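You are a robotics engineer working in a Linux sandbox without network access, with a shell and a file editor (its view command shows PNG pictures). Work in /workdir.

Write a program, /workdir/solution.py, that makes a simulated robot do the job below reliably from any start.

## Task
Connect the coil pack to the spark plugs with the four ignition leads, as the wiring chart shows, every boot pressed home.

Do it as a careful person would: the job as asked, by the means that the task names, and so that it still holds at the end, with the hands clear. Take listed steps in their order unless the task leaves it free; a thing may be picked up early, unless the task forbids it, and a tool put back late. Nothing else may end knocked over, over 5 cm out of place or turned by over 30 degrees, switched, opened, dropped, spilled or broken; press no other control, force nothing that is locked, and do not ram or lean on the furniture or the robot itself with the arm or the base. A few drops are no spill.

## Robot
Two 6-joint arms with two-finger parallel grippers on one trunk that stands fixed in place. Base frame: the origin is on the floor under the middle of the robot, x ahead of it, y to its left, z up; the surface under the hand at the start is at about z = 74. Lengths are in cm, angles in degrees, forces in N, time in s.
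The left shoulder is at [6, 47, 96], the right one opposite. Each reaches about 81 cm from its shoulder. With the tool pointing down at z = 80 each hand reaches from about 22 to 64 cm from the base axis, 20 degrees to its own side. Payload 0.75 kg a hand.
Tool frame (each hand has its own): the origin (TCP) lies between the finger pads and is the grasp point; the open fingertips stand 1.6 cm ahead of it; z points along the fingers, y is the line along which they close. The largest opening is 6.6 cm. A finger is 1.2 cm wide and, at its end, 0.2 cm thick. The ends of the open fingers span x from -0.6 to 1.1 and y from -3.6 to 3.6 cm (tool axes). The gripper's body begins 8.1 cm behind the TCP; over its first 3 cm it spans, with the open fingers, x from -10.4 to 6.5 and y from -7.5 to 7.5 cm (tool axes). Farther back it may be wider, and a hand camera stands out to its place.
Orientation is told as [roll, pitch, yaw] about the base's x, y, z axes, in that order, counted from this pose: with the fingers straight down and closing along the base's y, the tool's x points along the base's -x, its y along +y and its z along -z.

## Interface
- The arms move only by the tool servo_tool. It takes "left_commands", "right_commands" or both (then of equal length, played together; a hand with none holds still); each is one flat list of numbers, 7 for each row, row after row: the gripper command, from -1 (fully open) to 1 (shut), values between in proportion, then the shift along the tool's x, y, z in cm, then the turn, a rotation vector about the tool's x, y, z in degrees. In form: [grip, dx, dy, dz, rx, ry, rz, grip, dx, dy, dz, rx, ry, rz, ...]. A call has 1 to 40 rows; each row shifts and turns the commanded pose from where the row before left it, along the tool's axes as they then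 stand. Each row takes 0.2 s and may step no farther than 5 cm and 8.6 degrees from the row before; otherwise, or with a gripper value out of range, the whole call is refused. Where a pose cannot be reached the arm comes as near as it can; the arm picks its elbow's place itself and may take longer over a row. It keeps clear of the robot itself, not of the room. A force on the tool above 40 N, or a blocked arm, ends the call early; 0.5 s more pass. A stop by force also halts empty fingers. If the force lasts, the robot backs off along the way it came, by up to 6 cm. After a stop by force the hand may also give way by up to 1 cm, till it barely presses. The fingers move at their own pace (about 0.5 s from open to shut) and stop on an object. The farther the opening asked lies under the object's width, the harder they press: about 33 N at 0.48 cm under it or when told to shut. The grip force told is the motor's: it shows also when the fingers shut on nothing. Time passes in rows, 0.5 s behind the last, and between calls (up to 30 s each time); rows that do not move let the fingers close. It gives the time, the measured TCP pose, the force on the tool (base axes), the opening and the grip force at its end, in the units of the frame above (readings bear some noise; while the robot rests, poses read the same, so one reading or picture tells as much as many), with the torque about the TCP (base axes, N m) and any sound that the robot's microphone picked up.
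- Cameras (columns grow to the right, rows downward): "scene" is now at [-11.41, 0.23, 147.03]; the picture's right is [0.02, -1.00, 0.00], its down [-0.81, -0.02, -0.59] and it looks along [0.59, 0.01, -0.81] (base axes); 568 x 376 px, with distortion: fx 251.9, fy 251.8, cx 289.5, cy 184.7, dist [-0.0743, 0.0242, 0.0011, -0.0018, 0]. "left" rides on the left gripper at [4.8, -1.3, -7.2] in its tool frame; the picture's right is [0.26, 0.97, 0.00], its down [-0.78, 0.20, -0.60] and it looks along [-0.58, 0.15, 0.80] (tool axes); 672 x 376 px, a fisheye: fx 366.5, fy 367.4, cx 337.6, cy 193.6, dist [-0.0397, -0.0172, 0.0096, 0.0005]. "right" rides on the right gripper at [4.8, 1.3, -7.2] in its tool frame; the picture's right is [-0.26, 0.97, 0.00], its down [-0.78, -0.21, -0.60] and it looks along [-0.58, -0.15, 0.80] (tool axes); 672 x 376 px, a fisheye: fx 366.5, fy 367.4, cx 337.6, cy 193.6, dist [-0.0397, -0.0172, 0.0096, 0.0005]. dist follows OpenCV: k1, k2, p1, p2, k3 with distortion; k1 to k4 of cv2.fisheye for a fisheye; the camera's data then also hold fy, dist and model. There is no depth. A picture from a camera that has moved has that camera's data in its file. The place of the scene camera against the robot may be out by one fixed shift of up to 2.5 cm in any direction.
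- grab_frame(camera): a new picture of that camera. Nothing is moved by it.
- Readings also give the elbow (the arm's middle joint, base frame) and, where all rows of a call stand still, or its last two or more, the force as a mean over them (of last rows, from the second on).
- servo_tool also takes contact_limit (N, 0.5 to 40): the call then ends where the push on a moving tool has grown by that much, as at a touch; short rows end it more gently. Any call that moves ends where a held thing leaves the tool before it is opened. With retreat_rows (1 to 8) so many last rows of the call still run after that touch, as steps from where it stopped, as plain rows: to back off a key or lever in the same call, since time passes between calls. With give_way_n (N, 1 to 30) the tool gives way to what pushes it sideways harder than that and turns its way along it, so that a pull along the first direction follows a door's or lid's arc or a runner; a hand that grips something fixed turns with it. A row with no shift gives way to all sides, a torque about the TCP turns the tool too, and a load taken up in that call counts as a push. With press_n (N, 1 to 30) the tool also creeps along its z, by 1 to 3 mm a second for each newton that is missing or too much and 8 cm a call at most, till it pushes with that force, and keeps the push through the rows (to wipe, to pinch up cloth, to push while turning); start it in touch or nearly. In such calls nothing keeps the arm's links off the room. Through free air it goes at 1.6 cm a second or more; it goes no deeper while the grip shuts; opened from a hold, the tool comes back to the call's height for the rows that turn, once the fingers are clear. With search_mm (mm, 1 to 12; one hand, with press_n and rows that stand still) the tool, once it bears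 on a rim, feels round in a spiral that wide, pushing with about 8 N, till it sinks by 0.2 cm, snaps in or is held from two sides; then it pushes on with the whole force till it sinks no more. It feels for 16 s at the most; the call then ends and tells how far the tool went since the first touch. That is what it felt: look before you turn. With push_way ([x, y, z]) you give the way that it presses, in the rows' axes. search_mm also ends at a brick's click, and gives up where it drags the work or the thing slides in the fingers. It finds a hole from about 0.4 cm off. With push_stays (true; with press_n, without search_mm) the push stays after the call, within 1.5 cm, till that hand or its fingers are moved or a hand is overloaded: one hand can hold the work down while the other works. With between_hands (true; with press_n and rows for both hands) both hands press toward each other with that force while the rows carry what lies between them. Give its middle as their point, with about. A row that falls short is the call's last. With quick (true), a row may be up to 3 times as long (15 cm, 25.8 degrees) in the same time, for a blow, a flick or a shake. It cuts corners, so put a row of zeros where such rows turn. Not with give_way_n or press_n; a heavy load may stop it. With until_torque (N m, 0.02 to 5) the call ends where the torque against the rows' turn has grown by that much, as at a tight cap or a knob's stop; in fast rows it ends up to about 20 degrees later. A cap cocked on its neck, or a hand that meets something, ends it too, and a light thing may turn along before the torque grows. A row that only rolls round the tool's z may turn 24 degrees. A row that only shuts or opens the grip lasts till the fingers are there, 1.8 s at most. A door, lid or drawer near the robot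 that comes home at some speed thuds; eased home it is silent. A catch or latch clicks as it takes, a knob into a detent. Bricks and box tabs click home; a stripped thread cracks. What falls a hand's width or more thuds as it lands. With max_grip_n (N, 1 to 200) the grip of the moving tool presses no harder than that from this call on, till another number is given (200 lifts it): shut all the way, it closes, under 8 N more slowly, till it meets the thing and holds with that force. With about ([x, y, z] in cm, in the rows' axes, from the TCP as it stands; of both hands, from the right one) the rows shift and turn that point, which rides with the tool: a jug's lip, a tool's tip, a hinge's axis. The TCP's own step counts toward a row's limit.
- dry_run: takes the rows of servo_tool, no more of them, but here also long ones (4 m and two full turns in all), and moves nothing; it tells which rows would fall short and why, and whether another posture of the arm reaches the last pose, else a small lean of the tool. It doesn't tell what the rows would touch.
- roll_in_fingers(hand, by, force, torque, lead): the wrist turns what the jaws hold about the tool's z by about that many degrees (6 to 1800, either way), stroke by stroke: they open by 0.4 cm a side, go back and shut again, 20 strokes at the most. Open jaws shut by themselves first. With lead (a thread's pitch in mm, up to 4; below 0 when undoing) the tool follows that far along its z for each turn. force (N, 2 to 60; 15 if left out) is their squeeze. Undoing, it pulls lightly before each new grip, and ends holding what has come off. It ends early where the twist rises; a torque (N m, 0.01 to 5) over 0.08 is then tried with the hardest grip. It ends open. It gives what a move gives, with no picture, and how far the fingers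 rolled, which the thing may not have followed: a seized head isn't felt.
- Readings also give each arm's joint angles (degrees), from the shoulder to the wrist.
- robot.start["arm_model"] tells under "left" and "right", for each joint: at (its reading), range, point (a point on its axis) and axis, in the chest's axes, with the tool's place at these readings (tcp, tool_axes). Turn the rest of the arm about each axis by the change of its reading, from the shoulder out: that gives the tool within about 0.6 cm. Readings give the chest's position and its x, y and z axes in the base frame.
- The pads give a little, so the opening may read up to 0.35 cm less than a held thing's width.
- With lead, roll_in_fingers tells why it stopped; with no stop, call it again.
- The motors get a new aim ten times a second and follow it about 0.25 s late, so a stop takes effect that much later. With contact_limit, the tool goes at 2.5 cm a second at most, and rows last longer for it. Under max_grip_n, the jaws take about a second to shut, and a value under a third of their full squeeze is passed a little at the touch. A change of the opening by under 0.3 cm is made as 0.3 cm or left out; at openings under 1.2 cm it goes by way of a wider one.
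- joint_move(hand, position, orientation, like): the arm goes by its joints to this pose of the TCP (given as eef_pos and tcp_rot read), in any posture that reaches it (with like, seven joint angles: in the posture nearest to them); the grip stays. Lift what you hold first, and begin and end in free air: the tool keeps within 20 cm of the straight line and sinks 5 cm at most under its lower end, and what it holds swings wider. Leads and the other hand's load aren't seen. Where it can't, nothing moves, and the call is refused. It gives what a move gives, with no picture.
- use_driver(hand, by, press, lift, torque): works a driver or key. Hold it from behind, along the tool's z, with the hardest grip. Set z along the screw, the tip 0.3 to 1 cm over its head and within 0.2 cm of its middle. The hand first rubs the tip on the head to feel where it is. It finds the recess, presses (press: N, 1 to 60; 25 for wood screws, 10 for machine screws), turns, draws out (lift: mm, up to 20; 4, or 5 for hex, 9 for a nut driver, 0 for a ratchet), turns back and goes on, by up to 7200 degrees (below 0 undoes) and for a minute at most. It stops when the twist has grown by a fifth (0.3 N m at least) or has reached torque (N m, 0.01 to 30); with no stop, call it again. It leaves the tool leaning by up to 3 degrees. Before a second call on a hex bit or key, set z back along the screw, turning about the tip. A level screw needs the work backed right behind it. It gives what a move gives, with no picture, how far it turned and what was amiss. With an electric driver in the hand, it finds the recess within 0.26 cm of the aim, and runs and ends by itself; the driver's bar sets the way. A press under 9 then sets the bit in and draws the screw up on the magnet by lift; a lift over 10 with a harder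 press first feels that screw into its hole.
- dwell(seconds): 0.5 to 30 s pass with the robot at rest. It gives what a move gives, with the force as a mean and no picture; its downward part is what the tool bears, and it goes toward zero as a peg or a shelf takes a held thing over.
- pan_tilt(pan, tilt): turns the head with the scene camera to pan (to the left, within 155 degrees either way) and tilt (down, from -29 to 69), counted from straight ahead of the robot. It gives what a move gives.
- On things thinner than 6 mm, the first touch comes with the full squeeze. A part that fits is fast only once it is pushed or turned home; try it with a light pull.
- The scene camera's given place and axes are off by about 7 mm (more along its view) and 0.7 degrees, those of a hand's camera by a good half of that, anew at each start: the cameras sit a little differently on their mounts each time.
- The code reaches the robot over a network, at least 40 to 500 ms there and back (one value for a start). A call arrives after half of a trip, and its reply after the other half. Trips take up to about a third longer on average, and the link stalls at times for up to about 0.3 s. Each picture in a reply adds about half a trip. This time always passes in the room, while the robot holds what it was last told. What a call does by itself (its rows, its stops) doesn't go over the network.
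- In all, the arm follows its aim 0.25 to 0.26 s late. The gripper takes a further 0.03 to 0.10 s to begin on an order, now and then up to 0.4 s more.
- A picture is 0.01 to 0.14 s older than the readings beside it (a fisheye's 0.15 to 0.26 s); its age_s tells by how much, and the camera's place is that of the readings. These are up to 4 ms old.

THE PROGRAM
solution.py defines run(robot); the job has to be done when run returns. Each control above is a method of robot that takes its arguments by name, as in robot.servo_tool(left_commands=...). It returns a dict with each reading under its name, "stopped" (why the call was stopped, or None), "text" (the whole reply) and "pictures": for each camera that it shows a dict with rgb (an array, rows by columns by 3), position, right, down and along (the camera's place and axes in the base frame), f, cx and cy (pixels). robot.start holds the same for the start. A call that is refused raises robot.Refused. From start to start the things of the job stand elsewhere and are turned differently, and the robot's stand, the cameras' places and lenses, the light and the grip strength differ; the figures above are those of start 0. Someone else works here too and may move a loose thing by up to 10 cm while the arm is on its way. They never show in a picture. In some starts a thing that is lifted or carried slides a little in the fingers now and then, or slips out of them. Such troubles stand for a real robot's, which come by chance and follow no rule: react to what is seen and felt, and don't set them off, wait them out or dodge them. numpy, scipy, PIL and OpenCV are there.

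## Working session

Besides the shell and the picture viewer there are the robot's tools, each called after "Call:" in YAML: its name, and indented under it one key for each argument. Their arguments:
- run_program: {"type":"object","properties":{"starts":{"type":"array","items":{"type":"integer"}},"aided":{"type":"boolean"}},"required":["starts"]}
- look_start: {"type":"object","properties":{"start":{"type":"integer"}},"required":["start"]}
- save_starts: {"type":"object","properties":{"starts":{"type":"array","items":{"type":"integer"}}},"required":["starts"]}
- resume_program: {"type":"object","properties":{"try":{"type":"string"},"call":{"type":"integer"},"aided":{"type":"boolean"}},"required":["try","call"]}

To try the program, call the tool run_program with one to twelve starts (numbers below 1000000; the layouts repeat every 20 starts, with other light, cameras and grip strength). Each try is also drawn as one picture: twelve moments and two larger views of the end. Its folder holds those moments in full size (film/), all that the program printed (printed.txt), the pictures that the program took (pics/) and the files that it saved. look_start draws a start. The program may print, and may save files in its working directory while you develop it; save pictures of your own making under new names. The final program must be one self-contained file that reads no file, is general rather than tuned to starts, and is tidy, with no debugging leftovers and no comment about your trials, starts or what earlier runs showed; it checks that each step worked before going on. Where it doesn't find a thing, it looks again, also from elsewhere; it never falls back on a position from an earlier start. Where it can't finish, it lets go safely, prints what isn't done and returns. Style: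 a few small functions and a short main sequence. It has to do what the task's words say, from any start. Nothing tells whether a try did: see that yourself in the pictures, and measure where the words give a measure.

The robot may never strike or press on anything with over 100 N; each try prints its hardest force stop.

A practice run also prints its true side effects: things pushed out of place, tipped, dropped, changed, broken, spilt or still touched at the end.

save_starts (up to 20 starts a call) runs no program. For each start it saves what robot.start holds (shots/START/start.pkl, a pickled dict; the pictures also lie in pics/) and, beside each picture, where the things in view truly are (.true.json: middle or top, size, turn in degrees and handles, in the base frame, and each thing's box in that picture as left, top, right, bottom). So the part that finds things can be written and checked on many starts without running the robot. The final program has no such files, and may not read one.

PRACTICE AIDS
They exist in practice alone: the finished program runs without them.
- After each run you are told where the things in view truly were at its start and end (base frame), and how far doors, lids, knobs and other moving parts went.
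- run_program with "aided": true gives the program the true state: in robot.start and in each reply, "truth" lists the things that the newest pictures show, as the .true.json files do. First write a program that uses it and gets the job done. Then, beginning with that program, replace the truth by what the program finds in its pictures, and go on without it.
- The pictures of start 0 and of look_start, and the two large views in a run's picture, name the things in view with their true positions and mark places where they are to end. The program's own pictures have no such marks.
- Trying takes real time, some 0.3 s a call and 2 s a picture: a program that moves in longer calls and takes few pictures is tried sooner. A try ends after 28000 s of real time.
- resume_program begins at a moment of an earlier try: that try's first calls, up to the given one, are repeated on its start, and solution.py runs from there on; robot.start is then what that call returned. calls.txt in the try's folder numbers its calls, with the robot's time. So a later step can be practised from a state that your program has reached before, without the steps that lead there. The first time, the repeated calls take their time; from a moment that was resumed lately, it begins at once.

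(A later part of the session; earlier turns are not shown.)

```bash
cd /workdir; cat src/60_job.py src/90_main.py; cat dev/sweep.py; cat dev/build.sh dev/full.py dev/hooks.py
```

```text
# ---------------------------------------------------------------- the job

ORDER = "2314"  # the hands come from the sides, so the inner wells go first
ANY_TILT = (35, 15, -5, -25, 55)


def follow_cable(cell, arms, views, black, greys):
    """Traces a lead, and adds views of the place where the trace loses the cable."""
    for _ in range(2):
        lead = trace(views, black, greys)
        unsure = lead.cable[evidence(views, lead.cable, CABLE_RADIUS, "blue") < 0.1]
        if len(unsure) < 7:
            return lead
        targets = np.vstack([unsure[:7], unsure[3] + 4 * directions(8)])
        views[:] = cell.watch(arms, targets, 2, 24, 15, views)
    return trace(views, black, greys)


def survey(cell, arm, spots):
    """Finds the loose leads around these spots."""
    box = np.maximum(spots.min(0) - 10, [0, -99, TABLE]), spots.max(0) + [10, 10, 12]
    targets = np.vstack([spots, spots + 8 * unit(spots - spots.mean(0)) * [1, 1, 0]])
    views = cell.watch([arm], targets, 4, 28, 35)
    blacks = find_boots(views, BLACK, blue_cloud(views, *box))
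    ends = [[black.tip, black.middle, trace(views, black, []).cable[-1]] for black in blacks]
    views = cell.watch([arm], np.vstack(ends or [targets]), 2, 22, 35, views)
    cloud = blue_cloud(views, *box)
    greys, blacks = find_boots(views, GREY, cloud, 0.4), find_boots(views, BLACK, cloud, 0.55)
    blacks = [black for black in blacks if all(norm(black.middle - cell.hole(well)) > 3 for well in cell.fitted)]
    cell.loose[arm] = [follow_cable(cell, [arm], views, black, greys) for black in blacks]
    cell.mind()
    return cell.loose[arm]


def loose_leads(cell, arm):
    """A hand and the leads that it finds: this hand's beside or on the engine, or else the other's."""
    spots = spot_cables(View(cell.robot.grab_frame(camera="scene")["pictures"]["scene"]))
    aside = apply(inv(cell.engine), spots)[:, 1] * arm.sign
    on_top = apply(cell.engine, grid((-18, -10, -2, 6), (-14, -5, 5, 14), [8]))
    for hand, places in ((arm, spots[aside > 16]), (arm, on_top), (cell.other(arm), spots[aside < -16])):
        cell.rest(cell.other(hand))
        if len(places) > 4 and survey(cell, hand, places):
            return hand, cell.loose[hand]
    raise Trouble("no loose lead is in sight")


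def pinned(lead, others):
    """Whether another lead lies across this one."""
    for other in others:
        apart = other.course()[:, None] - lead.course()
        if other is not lead and ((norm(apart[..., :2], axis=-1) < 0.3) & (apart[..., 2] > -0.1)).any():
            return True
    return False


def pick_up(cell, grasp):
    """Takes a loose lead and lifts it. Returns it as it lay, in the tool's frame."""
    take(cell, grasp)
    leads = cell.loose[grasp.arm]
    lead = min(leads, key=lambda lead: norm(lead.course() - grasp.boot.middle, axis=-1).min())
    leads.remove(lead)
    cell.mind()
    hoist(cell, grasp.arm, grasp.held)
    return lead.moved(inv(grasp.T))


def move_lead(cell, arm, leads):
    """Takes a loose lead by whatever can be reached, and lays it out in a free lane."""
    handles = [part for lead in leads for part in (lead.black, lead.grey, *lead.pieces[0], *lead.pieces[1]) if part]
    grasp = best_grasp(cell, [arm], handles, lay_by, ANY_TILT)
    pick_up(cell, grasp)
    T, _ = lay_by(cell, arm, grasp.held)
    bring(cell, arm, grasp.held, shifted(T, 21 * UP), dangling(cell, grasp.held, 0))
    arm.line(T, step=1.2)
    let_go(cell, arm, 2 * grasp.held.kind.radius + 1.4)


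def move_end(cell, lead):
    """Takes the free end of a plugged lead by whatever can be reached, and lays it beside the engine."""
    onward = partial(lay_by, plugged=lead.black)
    grasp = best_grasp(cell, cell.arms, [part for part in (lead.grey, *lead.pieces[1]) if part], onward, ANY_TILT)
    take(cell, grasp)
    arm, held = grasp.arm, grasp.held
    cell.mind(carried=grasp.boot)
    arm.line(shifted(arm.T, max(2.5, TABLE + 13 - arm.T[2, 3]) * UP), step=0.8)
    T, _ = onward(cell, arm, held)
    bring(cell, arm, held, shifted(T, 5 * UP), tethered(held, lead.black))
    arm.line(T, step=1.2)
    lead.grey = Boot(GREY, apply(T, held.tip), T[:3, :3] @ held.way)
    let_go(cell, arm, 2 * held.kind.radius + 1.4)


def arch(black, grey):
    """The lead between two upright boots, as it is likely to run."""
    t = np.linspace(0, 1, CABLE_LENGTH)[:, None]
    a, b = black.at(BLACK.length), grey.at(GREY.length)
    rise = np.sqrt(max(31 ** 2 - norm(b - a) ** 2, 0))
    return Lead(black, a + (b - a) * t * t * (3 - 2 * t) + UP * 2 * t * (1 - t) * rise, grey)


def fit_black(cell, well, stuck):
    """Fetches a loose lead and plugs its black boot into the well. Leads that lie awkwardly are first laid out anew."""
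    hole = cell.hole(well)
    arm, leads = loose_leads(cell, cell.arms[int(WELLS[well][1] < 0)])
    free = [lead for lead in leads if not pinned(lead, leads)]
    grasp = best_grasp(cell, [arm], [lead.black for lead in free], partial(berth, hole=hole))
    if grasp is None or stuck:
        return move_lead(cell, arm, free or leads)
    held, load = grasp.held, pick_up(cell, grasp)
    aside = load.cable[-1] - held.tip
    aside = 4.5 * unit(aside - held.way * dot(aside, held.way))
    carry(cell, arm, held, hole, dangling(cell, held, aside), held.at(3) + aside)
    cell.fitted[well] = arch(held.moved(arm.T), Boot(GREY, apply(arm.T, held.at(3) + aside), -UP))
    cell.mind(aimed_at=cell.fitted[well].black)
    plug_in(cell, arm, held, hole)
    cell.home.add(well)
    let_go(cell, arm, 2 * BLACK.radius + 0.9)


def fit_grey(cell, well, tower, stuck):
    """Takes the grey boot of the lead in this well and plugs it into the tower, or first lays it out anew."""
    lead, hole = cell.fitted[well], cell.hole(tower)
    grasp = lead.grey and best_grasp(cell, cell.arms, [lead.grey], partial(berth, hole=hole))
    if not lead.grey and not stuck:
        raise Trouble("the short grey boot is not in sight")
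    if grasp is None or stuck:
        return move_end(cell, lead)
    arm, held = grasp.arm, grasp.held
    take(cell, grasp)
    cell.mind(carried=lead.grey)
    arm.line(shifted(arm.T, 2.5 * UP), step=0.8)
    carry(cell, arm, held, hole, tethered(held, lead.black))
    cell.fitted[well] = arch(lead.black, held.moved(arm.T))
    cell.mind(aimed_at=cell.fitted[well].grey)
    plug_in(cell, arm, held, hole)
    cell.home.add(tower)
    let_go(cell, arm, 2 * GREY.radius + 0.9)


def press_again(cell, boot, name):
    """Presses home a boot that stands in its hole."""
    grasp = best_grasp(cell, cell.arms, [boot], sink=boot.tip[2] - cell.hole(name)[2] + boot.kind.depth)
    take(cell, grasp)
    press_home(grasp.arm, grasp.held, cell.hole(name))
    cell.home.add(name)
    let_go(cell, grasp.arm, 2 * boot.kind.radius + 0.9)


def in_hole(views, kind, hole):
    """The pose of a boot standing in this hole that best fits the views."""
    def prior(tips, _):
        return -2 * (norm((tips - hole)[:, :2], axis=-1) ** 2 + short(tips[:, 2] - hole[2], -kind.depth - 0.2) ** 2)

    guesses = [Boot(kind, hole - share * kind.depth * UP, -UP) for share in (1, 0.6, 0.3)]
    return max((fit_boot(views, guess, 0.2, 3, prior) for guess in guesses), key=lambda boot: boot.score)


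def check_hole(cell, views, kind, name):
    """The boot that stands in this hole, if any, and notes whether it is home. In doubt it looks from nearer."""
    hole = cell.hole(name)
    boot = in_hole(views, kind, hole)
    if boot.score < 0.33 or boot.tip[2] > hole[2] - kind.depth + 0.25:
        boot = in_hole(cell.watch(cell.arms, hole + np.outer([1, 2, 3], UP), 3, 19, 15), kind, hole)
    missing = boot.tip[2] - hole[2] + kind.depth
    present = boot.score > 0.25 and missing < kind.depth
    if present and missing < (0.4 if name in cell.home else 0.2):
        cell.home.add(name)
    else:
        cell.home.discard(name)
    return boot if present else None


def loose_end(cell, views, lead):
    """The grey boot in which the lead's cable ends, from a closer look."""
    way = unit(lead.cable[-1] - lead.cable[-3])
    targets = lead.cable[-1] + np.outer(np.arange(-1, 5), way)
    views = views + cell.watch(cell.arms, targets, 2, 19, 15)
    guesses = [Boot(GREY, lead.cable[-1] + (GREY.length + on) * way, way) for on in (-1, 0, 1)]
    grey = max((fit_boot(views, guess, 0.4, 8) for guess in guesses), key=lambda boot: boot.score)
    return grey if grey.score > 0.3 else None


def inspect(cell):
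    """Looks over the leads on the engine: how they run, and which of their boots are home."""
    if not cell.fitted:
        return
    cell.mind()
    targets = np.vstack([lead.course()[30::20 if cell.wiring[well] in cell.home else 8] for well, lead in cell.fitted.items()])
    views = cell.watch(cell.arms, targets[cell.from_things(targets) > 0], 5, 28, 15)
    for well, lead in list(cell.fitted.items()):
        black, tower = check_hole(cell, views, BLACK, well), cell.wiring[well]
        if black is None:
            del cell.fitted[well]
            cell.home.discard(tower)
            continue
        expected = lead.grey and norm(lead.grey.tip - cell.hole(tower)) < 4
        grey = check_hole(cell, views, GREY, tower) if expected else None
        lead = cell.fitted[well] = follow_cable(cell, cell.arms, views, black, [grey] if grey else [])
        cell.mind()
        lead.grey = grey or loose_end(cell, views, lead)
    cell.mind()
    for arm in cell.arms:
        cell.rest(arm)


def advance(cell, well, stuck):
    """Takes the next step toward the lead between this well and its tower."""
    lead, tower = cell.fitted.get(well), cell.wiring[well]
    if lead is None:
        fit_black(cell, well, stuck)
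    elif well not in cell.home:
        press_again(cell, lead.black, well)
    elif lead.grey and norm(lead.grey.tip - cell.hole(tower) + 0.8 * UP) < 0.8:
        press_again(cell, lead.grey, tower)
    else:
        fit_grey(cell, well, tower, stuck)


def withdraw(cell):
    """Puts back whatever the hands hold, lets go and brings them to rest."""
    for arm in sorted(cell.arms, key=lambda arm: arm.trail is not None):
        with suppress(Trouble):
            arm.relax()
            if arm.trail and arm.read("width") > 0.3:
                arm.retrace()
        with suppress(Trouble):
            if arm.opening < WIDEST:
                let_go(cell, arm, max(arm.opening, arm.read("width") + 1.5))
        for _ in range(3):
            with suppress(Trouble):
                cell.rest(arm)
                break
            with suppress(Trouble):
                arm.line(shifted(arm.T, 3 * unit(unit(arm.shoulder - arm.T[:3, 3]) + UP)))


def attempt(cell, step, *arguments):
    """Tries a step. Tells whether it worked; if not, the hands are drawn back."""
    try:
        step(cell, *arguments)
        return True
    except Trouble as trouble:
        print("Setback:", trouble)
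        cell.mishaps += [arm.T for arm in cell.arms if arm.opening < WIDEST]
        withdraw(cell)
        return False


def undone(cell):
    return [well for well in ORDER if not {well, cell.wiring[well]} <= cell.home]


def connect(cell):
    """Works at one well after the other, looking after each step. A well that gives trouble waits till later."""
    steps, setbacks = dict.fromkeys(ORDER, 0), dict.fromkeys(ORDER, 0)
    while undone(cell) and sum(steps.values()) < 40:
        well = min(undone(cell), key=lambda well: steps[well] // 9)
        steps[well] += 1
        setbacks[well] = 0 if attempt(cell, advance, well, setbacks[well] % 4 == 3) else setbacks[well] + 1
        any(attempt(cell, inspect) for _ in range(3))


def run(robot):
    cell = Cell(robot)
    for step in (find_engine, calibrate_arms, find_wiring):
        if not any(attempt(cell, step) for _ in range(3)):
            print("Not done: no lead is connected.")
            return
    connect(cell)
    withdraw(cell)
    for well in undone(cell):
        print(f"Not done: the lead from tower {cell.wiring[well]} to plug {well}.")
RUN,CALL,SIDE='035_start13',409,0
ALPHA,PITCH,G0=28,59,6.0
PICS=[]
def snap(cell,arm,tag=''):
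    v=cell.look(arm,anchor=False);PICS.append(255*(v.rgb[::-1,::-1]/255)**.7)
    print(tag,[(t['name'][:6],t['centre'],t['yaw'],t['tilt']) for t in cell.robot.truth if 'chart' in t['name'] or 'grey' in t['name'] and t['centre'][2]<79 and t['centre'][1]*(1-2*SIDE)>0])
def sheet(x0,x1,y0,y1,cols=4,z=2):
    ims=[cv2.resize(p[y0:y1,x0:x1],None,fx=z,fy=z,interpolation=cv2.INTER_CUBIC) for p in PICS]
    while len(ims)%cols: ims.append(ims[0]*0)
    cv2.imwrite('sheet.png',np.vstack([np.hstack(ims[i:i+cols]) for i in range(0,len(ims),cols)])[...,::-1])
def run(robot):
    D=pickle.load(open(f'/workdir/runs/{RUN}/log.pkl','rb'))
    robot=Spy(robot);cell=restore(robot,RUN,max(k for k in D['states'] if k<=CALL));robot.n=CALL;arm=cell.arms[SIDE];arm.opening=0;arm.relax()
    cell.loose[arm]=[];cell.mind()
    let_go(cell,arm,4)
    s=arm.sign;C=cell.chart;y=C[:3,1];x=np.cross(y,UP);K=C[:3,3]+21*s*y
    F=np.column_stack([x,y,UP]);R=F@spin(2,-s*ALPHA)@spin(1,PITCH-90)@TOOL_DOWN;u=s*R[:,1]
    def at(g):
        Q=K-s*y*(g*np.cos(np.radians(ALPHA))-0.8*g/G0)+0.85*UP+(0.3+0.4*(1-g/G0))*x
        return pose(R,Q+u*g/2-R@[-0.5,0,1.6])
    T=at(G0);print(T,arm.solve(T),cell.clearances(arm,arm.solve(T)[None],G0))
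    arm.opening=G0
    cell.travel(arm,arm.solve(shifted(T,5*UP-3*x)))
    arm.line(shifted(T,1.2*UP-0.7*x),step=1);arm.settle(np.zeros(3),T[:3,3]+0.8*UP-0.5*x,R,0.15)
    arm.settle(np.zeros(3),T[:3,3],R,0.1,tries=5);snap(cell,arm,f'at {arm.T[:3,3]-T[:3,3]}')
    for k in range(14):
        arm.opening=0
        with suppress(Trouble): arm.fingers(0)
        T=at(max(arm.read('width'),0.6))
        with suppress(Trouble): arm.settle(np.zeros(3),T[:3,3],R,0.15,tries=2)
        arm.reading=robot.dwell(seconds=8)
        snap(cell,arm,f'{robot.time} {arm.T[:3,3]-T[:3,3]} {arm.read("contact_force")} {arm.read("width")} {arm.read("grasp_force")}')
    for k in (1.5,3):
        with suppress(Trouble): arm.line(shifted(T,k*s*y+0.3*UP),step=0.5)
        snap(cell,arm,f'out {k} {arm.read("contact_force")}')
    sheet(170,500,120,330,cols=5,z=0.9)
    dump(cell)
cd /workdir; cat src/[1-9]*.py dev/spy.py dev/hooks.py dev/$1.py > solution.py; cd tmp; python -c "exec(open('../solution.py').read())"
_run=run
def run(robot):
    try: _run(Spy(robot));note('END',sorted(G['cell'].home))
    except Cap: note('CAP',sorted(G['cell'].home))
    except Exception: note('CRASH',traceback.format_exc()[-1200:])
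    dump(G['cell'])
def bs(b): return 'None' if b is None else f"{b.kind.name.split()[1]} {b.tip.round(1)} {b.way} s{b.score:.2f}"
def ls(l): return f"[{bs(l.black)} -> {bs(l.grey)} n{len(l.cable)} top{l.cable[:,2].max():.0f}]"
def hd(arm,T): z=T[:3,2];return f"head {np.degrees(np.arctan2(z[1],z[0])):.0f} pitch {-np.degrees(np.arcsin(z[2])):.0f} q{arm.solve(T).round()}"
def tr(kind,near):
    B=[b for b in truth_boots(G['robot'].truth) if b[0] in kind.name]
    if not B:return ''
    k,c,d=min(B,key=lambda b:norm(b[1]-near));return f"true {c+d*(3.5 if kind is BLACK else 2)-near} {d}"
g=globals()
def mark(cell): STATES[cell.robot.n]=state(cell);dump(cell)
class Cap(Exception): pass
def cap(cell):
    if cell.robot.time>CAP: raise Cap()
CAP=2400
def before(name,f):
    h=g[name]
    def w(*a,**k): f(*a,**k);return h(*a,**k)
    g[name]=w
def print(*a,**k):
    import builtins
    builtins.print(*a,**k)
    if 'file' not in k: note('PRINT',*a)
before('advance',lambda cell,well,stuck:(note('STEP',well,stuck,sorted(cell.home)),mark(cell),cap(cell)))
wrap(g,'find_wiring',lambda r,cell:note('wiring',cell.wiring,len(VIEWS),'engine',cell.engine[:2,3],'chart',cell.chart[:2,3],turn_of(cell.chart[:3,:3])[2].round()))
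wrap(g,'survey',lambda r,cell,arm,*a:([note(' survey',len(VIEWS),ls(l),pinned(l,r)) for l in r],keep('survey',leads=r,upto=len(VIEWS))))
wrap(g,'plan_grasp',lambda r,cell,arm,boot,*a:note(' plan',arm.side,boot.kind.name.split()[1],'%.1f'%r.cost,'' if r.T is None else hd(arm,r.T)+f" {r.held.way} {r.held.middle[2]:.1f}"))
wrap(g,'look_again',lambda r,cell,arm,boot:(note(' again',len(VIEWS),None if r is None else f"{r.middle-boot.middle} {r.way-boot.way} {r.score:.2f}"),keep('again',boots=[boot,r],upto=len(VIEWS))))
wrap(g,'take',lambda r,cell,grasp:note(' took',grasp.arm.T[:3,3]-grasp.T[:3,3],'w',grasp.arm.read('width'),grasp.arm.read('grasp_force')))
wrap(g,'carry',lambda r,cell,arm,held,hole,*a,**k:note(' carried',hd(arm,arm.T),apply(arm.T,held.tip)-hole,'w',arm.read('width')))
wrap(g,'measure',lambda r,cell,arm,held,hole:(note(' measured',len(VIEWS),r.tip-held.tip,r.way-held.way,'%.2f'%r.score,'at',apply(arm.T,r.tip)-hole,arm.T[:3,:3]@r.way,tr(held.kind,hole)),keep('measure',boots=[r.moved(arm.T)],hole=hole,upto=len(VIEWS))))
wrap(g,'enter',lambda r,arm,held,hole:note(' entered',r,apply(arm.T,held.tip)-hole,arm.T[:3,:3]@held.way,arm.read('contact_force'),tr(held.kind,hole)))
wrap(g,'press_home',lambda r,arm,held,hole:note(' pressed',held.kind.name.split()[1],G['F'][-2],apply(arm.T,held.tip)-hole,arm.T[:3,:3]@held.way,arm.read('contact_force'),tr(held.kind,hole)))
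wrap(g,'in_hole',lambda r,views,kind,hole:note(' in_hole',kind.name.split()[1],len(VIEWS),f"{r.tip-hole} {r.way} {r.score:.2f}"))
wrap(g,'inspect',lambda r,cell,*a:([note(' inspected',w,len(VIEWS),ls(l)) for w,l in cell.fitted.items() if cell.wiring[w] not in cell.home],keep('inspect',leads=list(cell.fitted.values()),upto=len(VIEWS))))
before('move_lead',lambda *a:note(' MOVE_LEAD'))
before('move_end',lambda *a:note(' MOVE_END'))
wrap(g,'hoist',lambda r,cell,arm,held:note(' hoisted',arm.T[:3,3],arm.T[:3,:3]@held.way,hd(arm,arm.T)))
wrap(Arm,'press',lambda r,arm,force,*a,**k:G.__setitem__('F',G.get('F',[])[-7:]+[force]))
def _routed(r,cell,arm,goal,load=None,strain=None):
    if r is None: note('  route none',arm.side);return
    c=cell.clearances(arm,r,arm.opening,load).min(0);T=arm.tool(r)
    if load is not None or c[2]<0.8: note('  route',arm.side,len(r),'clear',c,'ease %.0f'%arm.ease(r).min(),'strain %.1f'%(strain(T).max() if strain else 0),'top %.0f'%T[:,2,3].max(),'roll',T[:,2,1].min().round(1),T[:,2,1].max().round(1))
wrap(Cell,'route',_routed)
_init=Cell.__init__
def _cell(self,robot): _init(self,robot);G['cell']=self
Cell.__init__=_cell
```

```bash
cd /workdir; cat dev/spy.py dev/load.py dev/press.py dev/ed.py; cat tmp/last.sh; ls runs | tail -20; cat runs/041*/printed.txt | cut -c1-250
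```

```text
import pickle, time, traceback, os
np.set_printoptions(linewidth=220, suppress=True, precision=2)
LOG = []; SENT = []; STATES = {}; G = {}
_out = open('notes.txt', 'w')
def note(*a):
    import builtins
    r = G.get('robot')
    builtins.print('#%d t%.0f c%.0f' % (r.n, r.time, time.process_time()) if r else '', *a, file=_out, flush=True)
class Spy:
    def __init__(s, robot):
        s._r = robot; s.start = robot.start; s.Refused = robot.Refused; s.n = 0; s.truth = robot.start.get('truth'); s.time = 0; G['robot'] = s
    def __getattr__(s, name):
        f = getattr(s._r, name)
        def call(**kw):
            r = f(**kw); s.n += 1; s.truth = r.get('truth', s.truth); s.time = r.get('time', s.time)
            extra = {k: v for k, v in r.items() if not k.startswith(('left', 'right', 'chest', 'head')) and k not in ('text', 'truth', 'pictures', 'time', 'taken', 'stops so far') and not k.startswith('stopped in') and v}
            odd = [l[:150] for l in r['text'].split('\n') if 'reach' in l or 'short' in l and 'grey' not in l]
            if extra or odd: note('   call', name, {k: v for k, v in kw.items() if not isinstance(v, list)}, extra, odd or '')
            return r
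        return call
def wrap(owner, name, after):
    f = owner[name] if isinstance(owner, dict) else getattr(owner, name)
    def g(*a, **k):
        r = f(*a, **k); after(r, *a, **k); return r
    owner.__setitem__(name, g) if isinstance(owner, dict) else setattr(owner, name, g)
def plain(x):
    if isinstance(x, Boot): return dict(boot=x.kind is BLACK, piece=x.kind is PIECE, tip=x.tip, way=x.way, score=x.score, squash=x.squash)
    if isinstance(x, Lead): return dict(lead=[plain(x.black), x.cable, plain(x.grey)])
    if isinstance(x, View): return x.index
    if isinstance(x, Arm): return x.side
    if isinstance(x, (list, tuple)): return [plain(y) for y in x]
    if isinstance(x, dict): return {plain(k): plain(v) for k, v in x.items()}
    return x
def unplain(x):
    if isinstance(x, dict) and 'boot' in x: return Boot(BLACK if x['boot'] else PIECE if x.get('piece') else GREY, x['tip'], x['way'], x['score'], x['squash'])
    if isinstance(x, dict) and 'lead' in x: return Lead(*map(unplain, x['lead']))
    if isinstance(x, list): return [unplain(y) for y in x]
    if isinstance(x, dict): return {k: unplain(v) for k, v in x.items()}
    return x
VIEWS = []
def _looked(view, cell, arm, **k):
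    view.index = len(VIEWS)
    VIEWS.append({**view.__dict__, 'rgb': cv2.imencode('.jpg', view.rgb.astype(np.uint8), [cv2.IMWRITE_JPEG_QUALITY, 97, cv2.IMWRITE_JPEG_SAMPLING_FACTOR, cv2.IMWRITE_JPEG_SAMPLING_FACTOR_444])[1], 'depth': view.depth.astype(np.float16), 'tool': arm.T, 'side': arm.side, 'n': arm.robot.n, 'truth': arm.robot.truth})
wrap(Cell, 'look', _looked)
def _sent(r, self, poses, **options):
    SENT.append(dict(side=self.side, n=self.robot.n, rows=len(poses), before=self.solve(poses[-2]) if len(poses) > 1 else None, aim=self.solve(self.aim), read=self.solve(self.read_pose()), F=self.read('contact_force'), options=options, w=self.read('width')))
wrap(Arm, 'send', _sent)
def keep(tag, **kw): LOG.append(dict(tag=tag, n=G['robot'].n, **plain(kw)))
def state(cell): return plain(dict(engine=cell.engine, chart=cell.chart, errors=[a.errors for a in cell.arms], fitted=cell.fitted, loose=cell.loose, extra=set(cell.home), wiring=cell.wiring, mishaps=list(cell.mishaps), readings=[{k: v for k, v in a.reading.items() if k != 'pictures'} for a in cell.arms], aims=[a.aim for a in cell.arms], openings=[a.opening for a in cell.arms]))
def dump(cell):
    pickle.dump(dict(log=LOG, sent=SENT, views=VIEWS, states=STATES, start={**cell.robot.start}, **state(cell)), open('log.pkl', 'wb'))
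def truth_boots(truth):
    out = []
    for t in truth or []:
        if 'boot' in t['name']:
            a, b = np.radians([t['yaw'] + 90, t['tilt']])
            out.append(('black' if 'black' in t['name'] else 'grey', np.array(t['centre']), -np.array([np.cos(a) * np.sin(b), np.sin(a) * np.sin(b), np.cos(b)])))
    return out
def restore(robot, run, call):
    D = pickle.load(open(f'/workdir/runs/{run}/log.pkl', 'rb')); S = D['states'][call]
    now = robot.start; robot.start = D['start']; robot.n = call
    cell = Cell(robot); cell.engine, cell.chart = S['engine'], S['chart']
    cell.fitted = unplain(S['fitted']); cell.loose = {a: unplain(S['loose'][a.side]) for a in cell.arms}
    cell.home = S['extra']; cell.wiring = S['wiring']; cell.mishaps = S['mishaps']
    for a, e, aim, o in zip(cell.arms, S['errors'], S['aims'], S['openings']):
        a.errors = e; a.reading = now; a.aim = aim; a.opening = o
    cell.mind()
    return cell
import pickle,time,glob,sys,os
exec(''.join(open(f).read() for f in sorted(glob.glob('/workdir/src/[1-8]*.py'))))
np.set_printoptions(linewidth=200,suppress=True,precision=2)
def mk(d):
    v=View.__new__(View);v.__dict__.update(d);v.rgb=(cv2.imdecode(v.rgb,1) if v.rgb.ndim<3 else v.rgb).astype(np.float32);v.depth=v.depth.astype(np.float32) if hasattr(v,'depth') else None;return v
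def load(run):
    D=pickle.load(open(f'/workdir/runs/{run}/log.pkl','rb'))
    for l in D['log']:
        if 'view' in l:l['view']=mk(l['view'])
    if 'views' in D: D['views']=[mk(v) for v in D['views']]
    return D
def save(name,im): cv2.imwrite(name,np.clip(im,0,255).astype(np.uint8)[...,::-1])
def gam(im,g=.6): return 255*(np.clip(im,0,255)/255)**g
def ortho(v,o,a,b,ra,rb,res,g=.6,lines=1):
    u=np.arange(ra[0]*res,ra[1]*res+1)/res;w=np.arange(rb[0]*res,rb[1]*res+1)/res
    im=np.ascontiguousarray(gam(sample(v.rgb,v.pixels(o+u[None,:,None]*a+w[:,None,None]*b)),g)).astype(np.uint8)
    if lines:
        for i in range(int(np.ceil(ra[0])),int(ra[1])+1):
            for j in range(int(np.ceil(rb[0])),int(rb[1])+1):
                if i%lines==0 and j%lines==0: cv2.circle(im,(int((i-ra[0])*res),int((j-rb[0])*res)),2 if i==0 or j==0 else 1,(0,255,0) if i%5 and j%5 else (255,0,0),-1)
    return im
def tile(ims,cols):
    H=max(i.shape[0] for i in ims)+2;W=max(i.shape[1] for i in ims)+2
    ims=[np.pad(i,((0,H-i.shape[0]),(0,W-i.shape[1]),(0,0))) for i in ims]
    while len(ims)%cols: ims.append(np.zeros_like(ims[0]))
    return np.vstack([np.hstack(ims[i:i+cols]) for i in range(0,len(ims),cols)])
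def tboots(truth):
    out=[]
    for t in truth:
        if 'boot' in t['name']:
            a,b=np.radians([t['yaw']+90,t['tilt']]);d=-np.array([np.cos(a)*np.sin(b),np.sin(a)*np.sin(b),np.cos(b)])
            if abs(t['tilt']-90)<20 and d[0]>0: d=d*[-1,-1,1]
            out.append(('black' if 'black' in t['name'] else 'grey',np.array(t['centre']),d))
    return out
S16=[0,6,9,11,14,15,17,18,19,4,8,13]
def prep(v,T,op,E,other=None):
    v.depth=np.full(v.size[::-1]//4,999,np.float32);v.block(T,finger_boxes(op,20));v.block(E,ENGINE_BOXES)
    if other is not None: v.block(other[0],np.vstack([HAND_BOXES,finger_boxes(other[1],12)]))
    return v
def drawboot(im,v,b,c=(255,255,0)):
    s=unit(np.cross(b.way,b.middle-v.eye))
    for t0,t1,r in b.kind.sections:
        cv2.polylines(im,[(v.pixels(np.array([b.at(t0)+r*s,b.at(t1)+r*s,b.at(t1)-r*s,b.at(t0)-r*s]))*16).astype(np.int32)],True,c,1,cv2.LINE_AA,4)
def pic(v,boots=(),cables=(),cloud=(),g=.6):
    im=np.ascontiguousarray(gam(v.rgb,g)).astype(np.uint8)
    for b in boots:drawboot(im,v,b)
    for k,c in enumerate(cables):cv2.polylines(im,[(v.pixels(c)*16).astype(np.int32)],False,[(255,0,0),(0,255,0),(255,0,255),(255,128,0)][k%4],1,cv2.LINE_AA,4)
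    if len(cloud):
        for p in v.pixels(cloud):cv2.circle(im,tuple(p.astype(int).tolist()),1,(255,255,255),-1)
    return np.ascontiguousarray(im[::-1,::-1]) if v.fisheye else im

def unplain(x):
    if isinstance(x, dict) and 'boot' in x: return Boot(BLACK if x['boot'] else PIECE if x.get('piece') else GREY, x['tip'], x['way'], x['score'], x['squash'])
    if isinstance(x, dict) and 'lead' in x: return Lead(*map(unplain, x['lead']))
    if isinstance(x, list): return [unplain(y) for y in x]
    if isinstance(x, dict): return {k: unplain(v) for k, v in x.items()}
    return x
class Fake:
    class Refused(Exception): pass
def cellat(run,call=None,n=None):
    """the cell as at the last STEP up to call, with the arms as at call n"""
    D=load(run);r=Fake();r.start=D['start'];cell=Cell(r)
    S=D['states'][max(k for k in D['states'] if k<=call)]
    cell.engine,cell.chart=S['engine'],S['chart'];cell.fitted=unplain(S['fitted']);cell.loose={a:unplain(S['loose'][a.side]) for a in cell.arms}
    cell.home=S['extra'];cell.wiring=S['wiring'];cell.mishaps=S['mishaps']
    for a,e in zip(cell.arms,S['errors']):
        a.errors=e;s=[s for s in D['sent'] if s['side']==a.side and s['n']<=(n or call)][-1];setq(a,s['read'],s['w'])
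    cell.mind();return cell,D
def setq(a,read,w=WIDEST):
    T=a.tool(read);a.reading={a.side+'_eef_pos':T[:3,3],a.side+'_tcp_rot':Rotation.from_matrix(T[:3,:3]@TOOL_DOWN).as_euler('xyz',degrees=True),a.side+'_width':w};a.aim=T;a.opening=w if w>2 else 0
def hd(arm,T): z=T[:3,2];return f"head {np.degrees(np.arctan2(z[1],z[0])):.0f} pitch {-np.degrees(np.arcsin(z[2])):.0f} q{arm.solve(T).round()}"
CASES=dict(A=('028_start4',116,'2',0),B=('025_start3',403,'1',0),C=('028_start6',528,'B',0),D=('028_start13',132,'2',0))
RUN,CALL,NAME,SIDE=CASES['B']
VAR=dict(twist=4,r=0,give=1,drift=0)
def wig(arm,held,force,R0,twist,r,give):
    R,p=arm.aim[:3,:3],arm.aim[:3,3]
    c=apply(arm.aim,held.middle)
    ph=np.r_[[0]*3,np.arange(1,17)*45,[0]*2]
    Rs=spin(2,twist*np.sin(np.radians(ph)))@R0
    offs=r*spin(2,ph)[...,0]*(ph>0)[:,None]
    o=dict(give_way_n=give) if give else {}
    try: arm.send(pose(Rs,p+offs),press_n=force,push_way=(-UP@R).tolist(),**o)
    except Trouble as t: print(str(t)[:90])
    arm.aim=arm.read_pose()
    return "snap" in arm.heard
def run(robot):
    D=pickle.load(open(f'/workdir/runs/{RUN}/log.pkl','rb'))
    robot=Spy(robot);cell=restore(robot,RUN,max(k for k in D['states'] if k<=CALL));robot.n=CALL;arm=cell.arms[SIDE];arm.opening=0;arm.aim=arm.read_pose();hole=cell.hole(NAME)
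    m=[l for l in D['log'] if l['tag']=='measure' and l['n']<=CALL][-1];v=D['views'][m['upto']-3]
    held=unplain(m['boots'])[0].moved(inv(v['tool']))
    def show(tag): print(tag,apply(arm.T,held.tip)-hole,'grip',apply(arm.T,held.middle)-hole,arm.T[:3,:3]@held.way,arm.read('contact_force'),tr(held.kind,hole))
    show('start');R0=arm.aim[:3,:3].copy()
    for f in (10,13,16,19,22,25,28,30):
        s=wig(arm,held,f,arm.aim[:3,:3] if VAR.get('drift',1) else R0,VAR['twist'],VAR['r'],VAR['give'])
        show(f'{f} {s}')
        if s:break
def sub(f,a,b,n=1):
    f='/workdir/'+f;s=open(f).read();assert a in s,(f,a);open(f,'w').write(s.replace(a,b) if n==0 else s.replace(a,b,n))
def redef(f,start,new,end=None):
    """replace from the text `start` up to the next top-level (or same-indent) definition"""
    import re
    f='/workdir/'+f;s=open(f).read();i=s.index(start);ind=len(start)-len(start.lstrip(' '))
    if end: j=s.index(end,i+1)
    else:
        m=re.compile(r'\n\n+(?= {0,%d}\S)'%ind).search(s,i);j=m.start()+1 if m else len(s)
    open(f,'w').write(s[:i]+new+s[j:])
N=${1:-$(ls /workdir/runs | tail -1 | cut -c1-3)}
for R in /workdir/runs/${N}_start${2:-*}/; do echo "== $R"; grep -v "^  File\|^    r = f\|Traceback\|\^\^\^\|~~~" $R/notes.txt | grep -E "${G:-.}" | tail -${T:-200} | cut -c1-${W:-250}; done
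030_start4
031_start4
032_start3
033_start19
034_start19
035_start0
035_start13
035_start19
035_start4
035_start6
035_start9
036_start13
037_start13
038_start13
039_start13
040_start13
041_start13
042_start6
043_start6
044_start6
[[-0.75  0.49  0.45 61.68]
 [ 0.42  0.87 -0.25 28.49]
 [-0.52  0.   -0.86 75.96]
 [ 0.    0.    0.    1.  ]] [ 16.1   46.13  84.22  19.52  20.39 -29.63] [[-0.57  2.05  3.65]]
at [ 0.09 -0.09  0.15] [('short ', [45.8, 26.3, 74.9], -88.0, 90), ('wiring', [70.4, 8.5, 87.3], -90.0, 0)]
834.0 [-0.37 -0.28 -0.08] [5.7, -3.6, -0.8] 2.26 29.4 [('short ', [46.1, 30.1, 74.8], -89.0, 90), ('wiring', [71.1, 9.3, 87.3], -88.0, 0)]
846.7 [ 0.04  0.24 -0.01] [-1.6, -0.4, -0.5] 1.46 29.3 [('short ', [46.6, 30.9, 74.8], -90.0, 90), ('wiring', [71.6, 9.6, 87.3], -88.0, 0)]
859.2 [-0.11 -0.02 -0.05] [6.6, -3.2, -0.2] 0.59 29.9 [('short ', [46.5, 31.3, 74.8], -89.0, 90), ('wiring', [71.7, 9.1, 87.3], -88.0, 0)]
871.8 [-0.09 -0.15 -0.07] [4.4, -1.6, -0.7] 0.59 30.0 [('short ', [46.4, 31.4, 74.8], -89.0, 90), ('wiring', [71.6, 9.2, 87.3], -88.0, 0)]
884.3 [-0.03  0.22 -0.02] [-2.0, -1.4, -0.2] 0.59 30.0 [('short ', [46.4, 31.5, 74.8], -88.0, 90), ('wiring', [71.5, 9.5, 87.3], -88.0, 0)]
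896.9 [ 0.03  0.26 -0.05] [4.0, 1.6, -0.2] 0.59 29.7 [('short ', [46.5, 31.6, 74.8], -87.0, 90), ('wiring', [71.6, 9.5, 87.3], -88.0, 0)]
909.7 [ 0.    0.02 -0.06] [-6.6, 3.0, 5.7] 0.59 29.7 [('short ', [46.5, 31.8, 74.8], -90.0, 90), ('wiring', [73.2, 5.6, 87.3], -86.0, 0)]
920.5 [ 0.03 -0.05 -0.05] [-5.1, 1.8, 5.1] 0.59 29.9 [('short ', [46.5, 31.8, 74.8], -91.0, 90), ('wiring', [73.2, 5.6, 87.3], -86.0, 0)]
931.4 [ 0.05 -0.07 -0.05] [-3.0, 1.7, 5.5] 0.59 30.4 [('short ', [46.5, 31.8, 74.8], -91.0, 90), ('wiring', [73.2, 5.6, 87.3], -86.0, 0)]
942.2 [ 0.06 -0.09 -0.05] [-2.9, 2.2, 4.7] 0.59 29.9 [('short ', [46.6, 31.8, 74.8], -91.0, 90), ('wiring', [73.2, 5.6, 87.3], -86.0, 0)]
953.1 [ 0.07 -0.09 -0.05] [-2.2, 2.7, 5.2] 0.59 30.1 [('short ', [46.6, 31.8, 74.8], -91.0, 90), ('wiring', [73.2, 5.6, 87.3], -86.0, 0)]
964.0 [ 0.07 -0.1  -0.05] [-2.3, 1.8, 4.5] 0.59 30.3 [('short ', [46.6, 31.8, 74.8], -91.0, 90), ('wiring', [73.2, 5.6, 87.3], -86.0, 0)]
974.8 [ 0.08 -0.1  -0.05] [-1.5, 3.1, 5.1] 0.59 29.3 [('short ', [46.6, 31.8, 74.8], -91.0, 90), ('wiring', [73.2, 5.6, 87.3], -86.0, 0)]
985.6 [ 0.08 -0.1  -0.05] [-1.5, 2.1, 4.5] 0.59 30.8 [('short ', [46.6, 31.8, 74.8], -91.0, 90), ('wiring', [73.2, 5.6, 87.3], -86.0, 0)]
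out 1.5 [9.3, -4.2, -2.0] [('short ', [46.1, 32.2, 74.8], -88.0, 90), ('wiring', [73.2, 5.6, 87.3], -86.0, 0)]
out 3 [6.6, -4.8, -0.3] [('short ', [46.1, 32.5, 74.8], -83.0, 90), ('wiring', [73.2, 5.6, 87.3], -86.0, 0)]
[ WARN:0@354.376] global loadsave.cpp:1063 imwrite_ Unsupported depth image for selected encoder is fallbacked to CV_8U.
```

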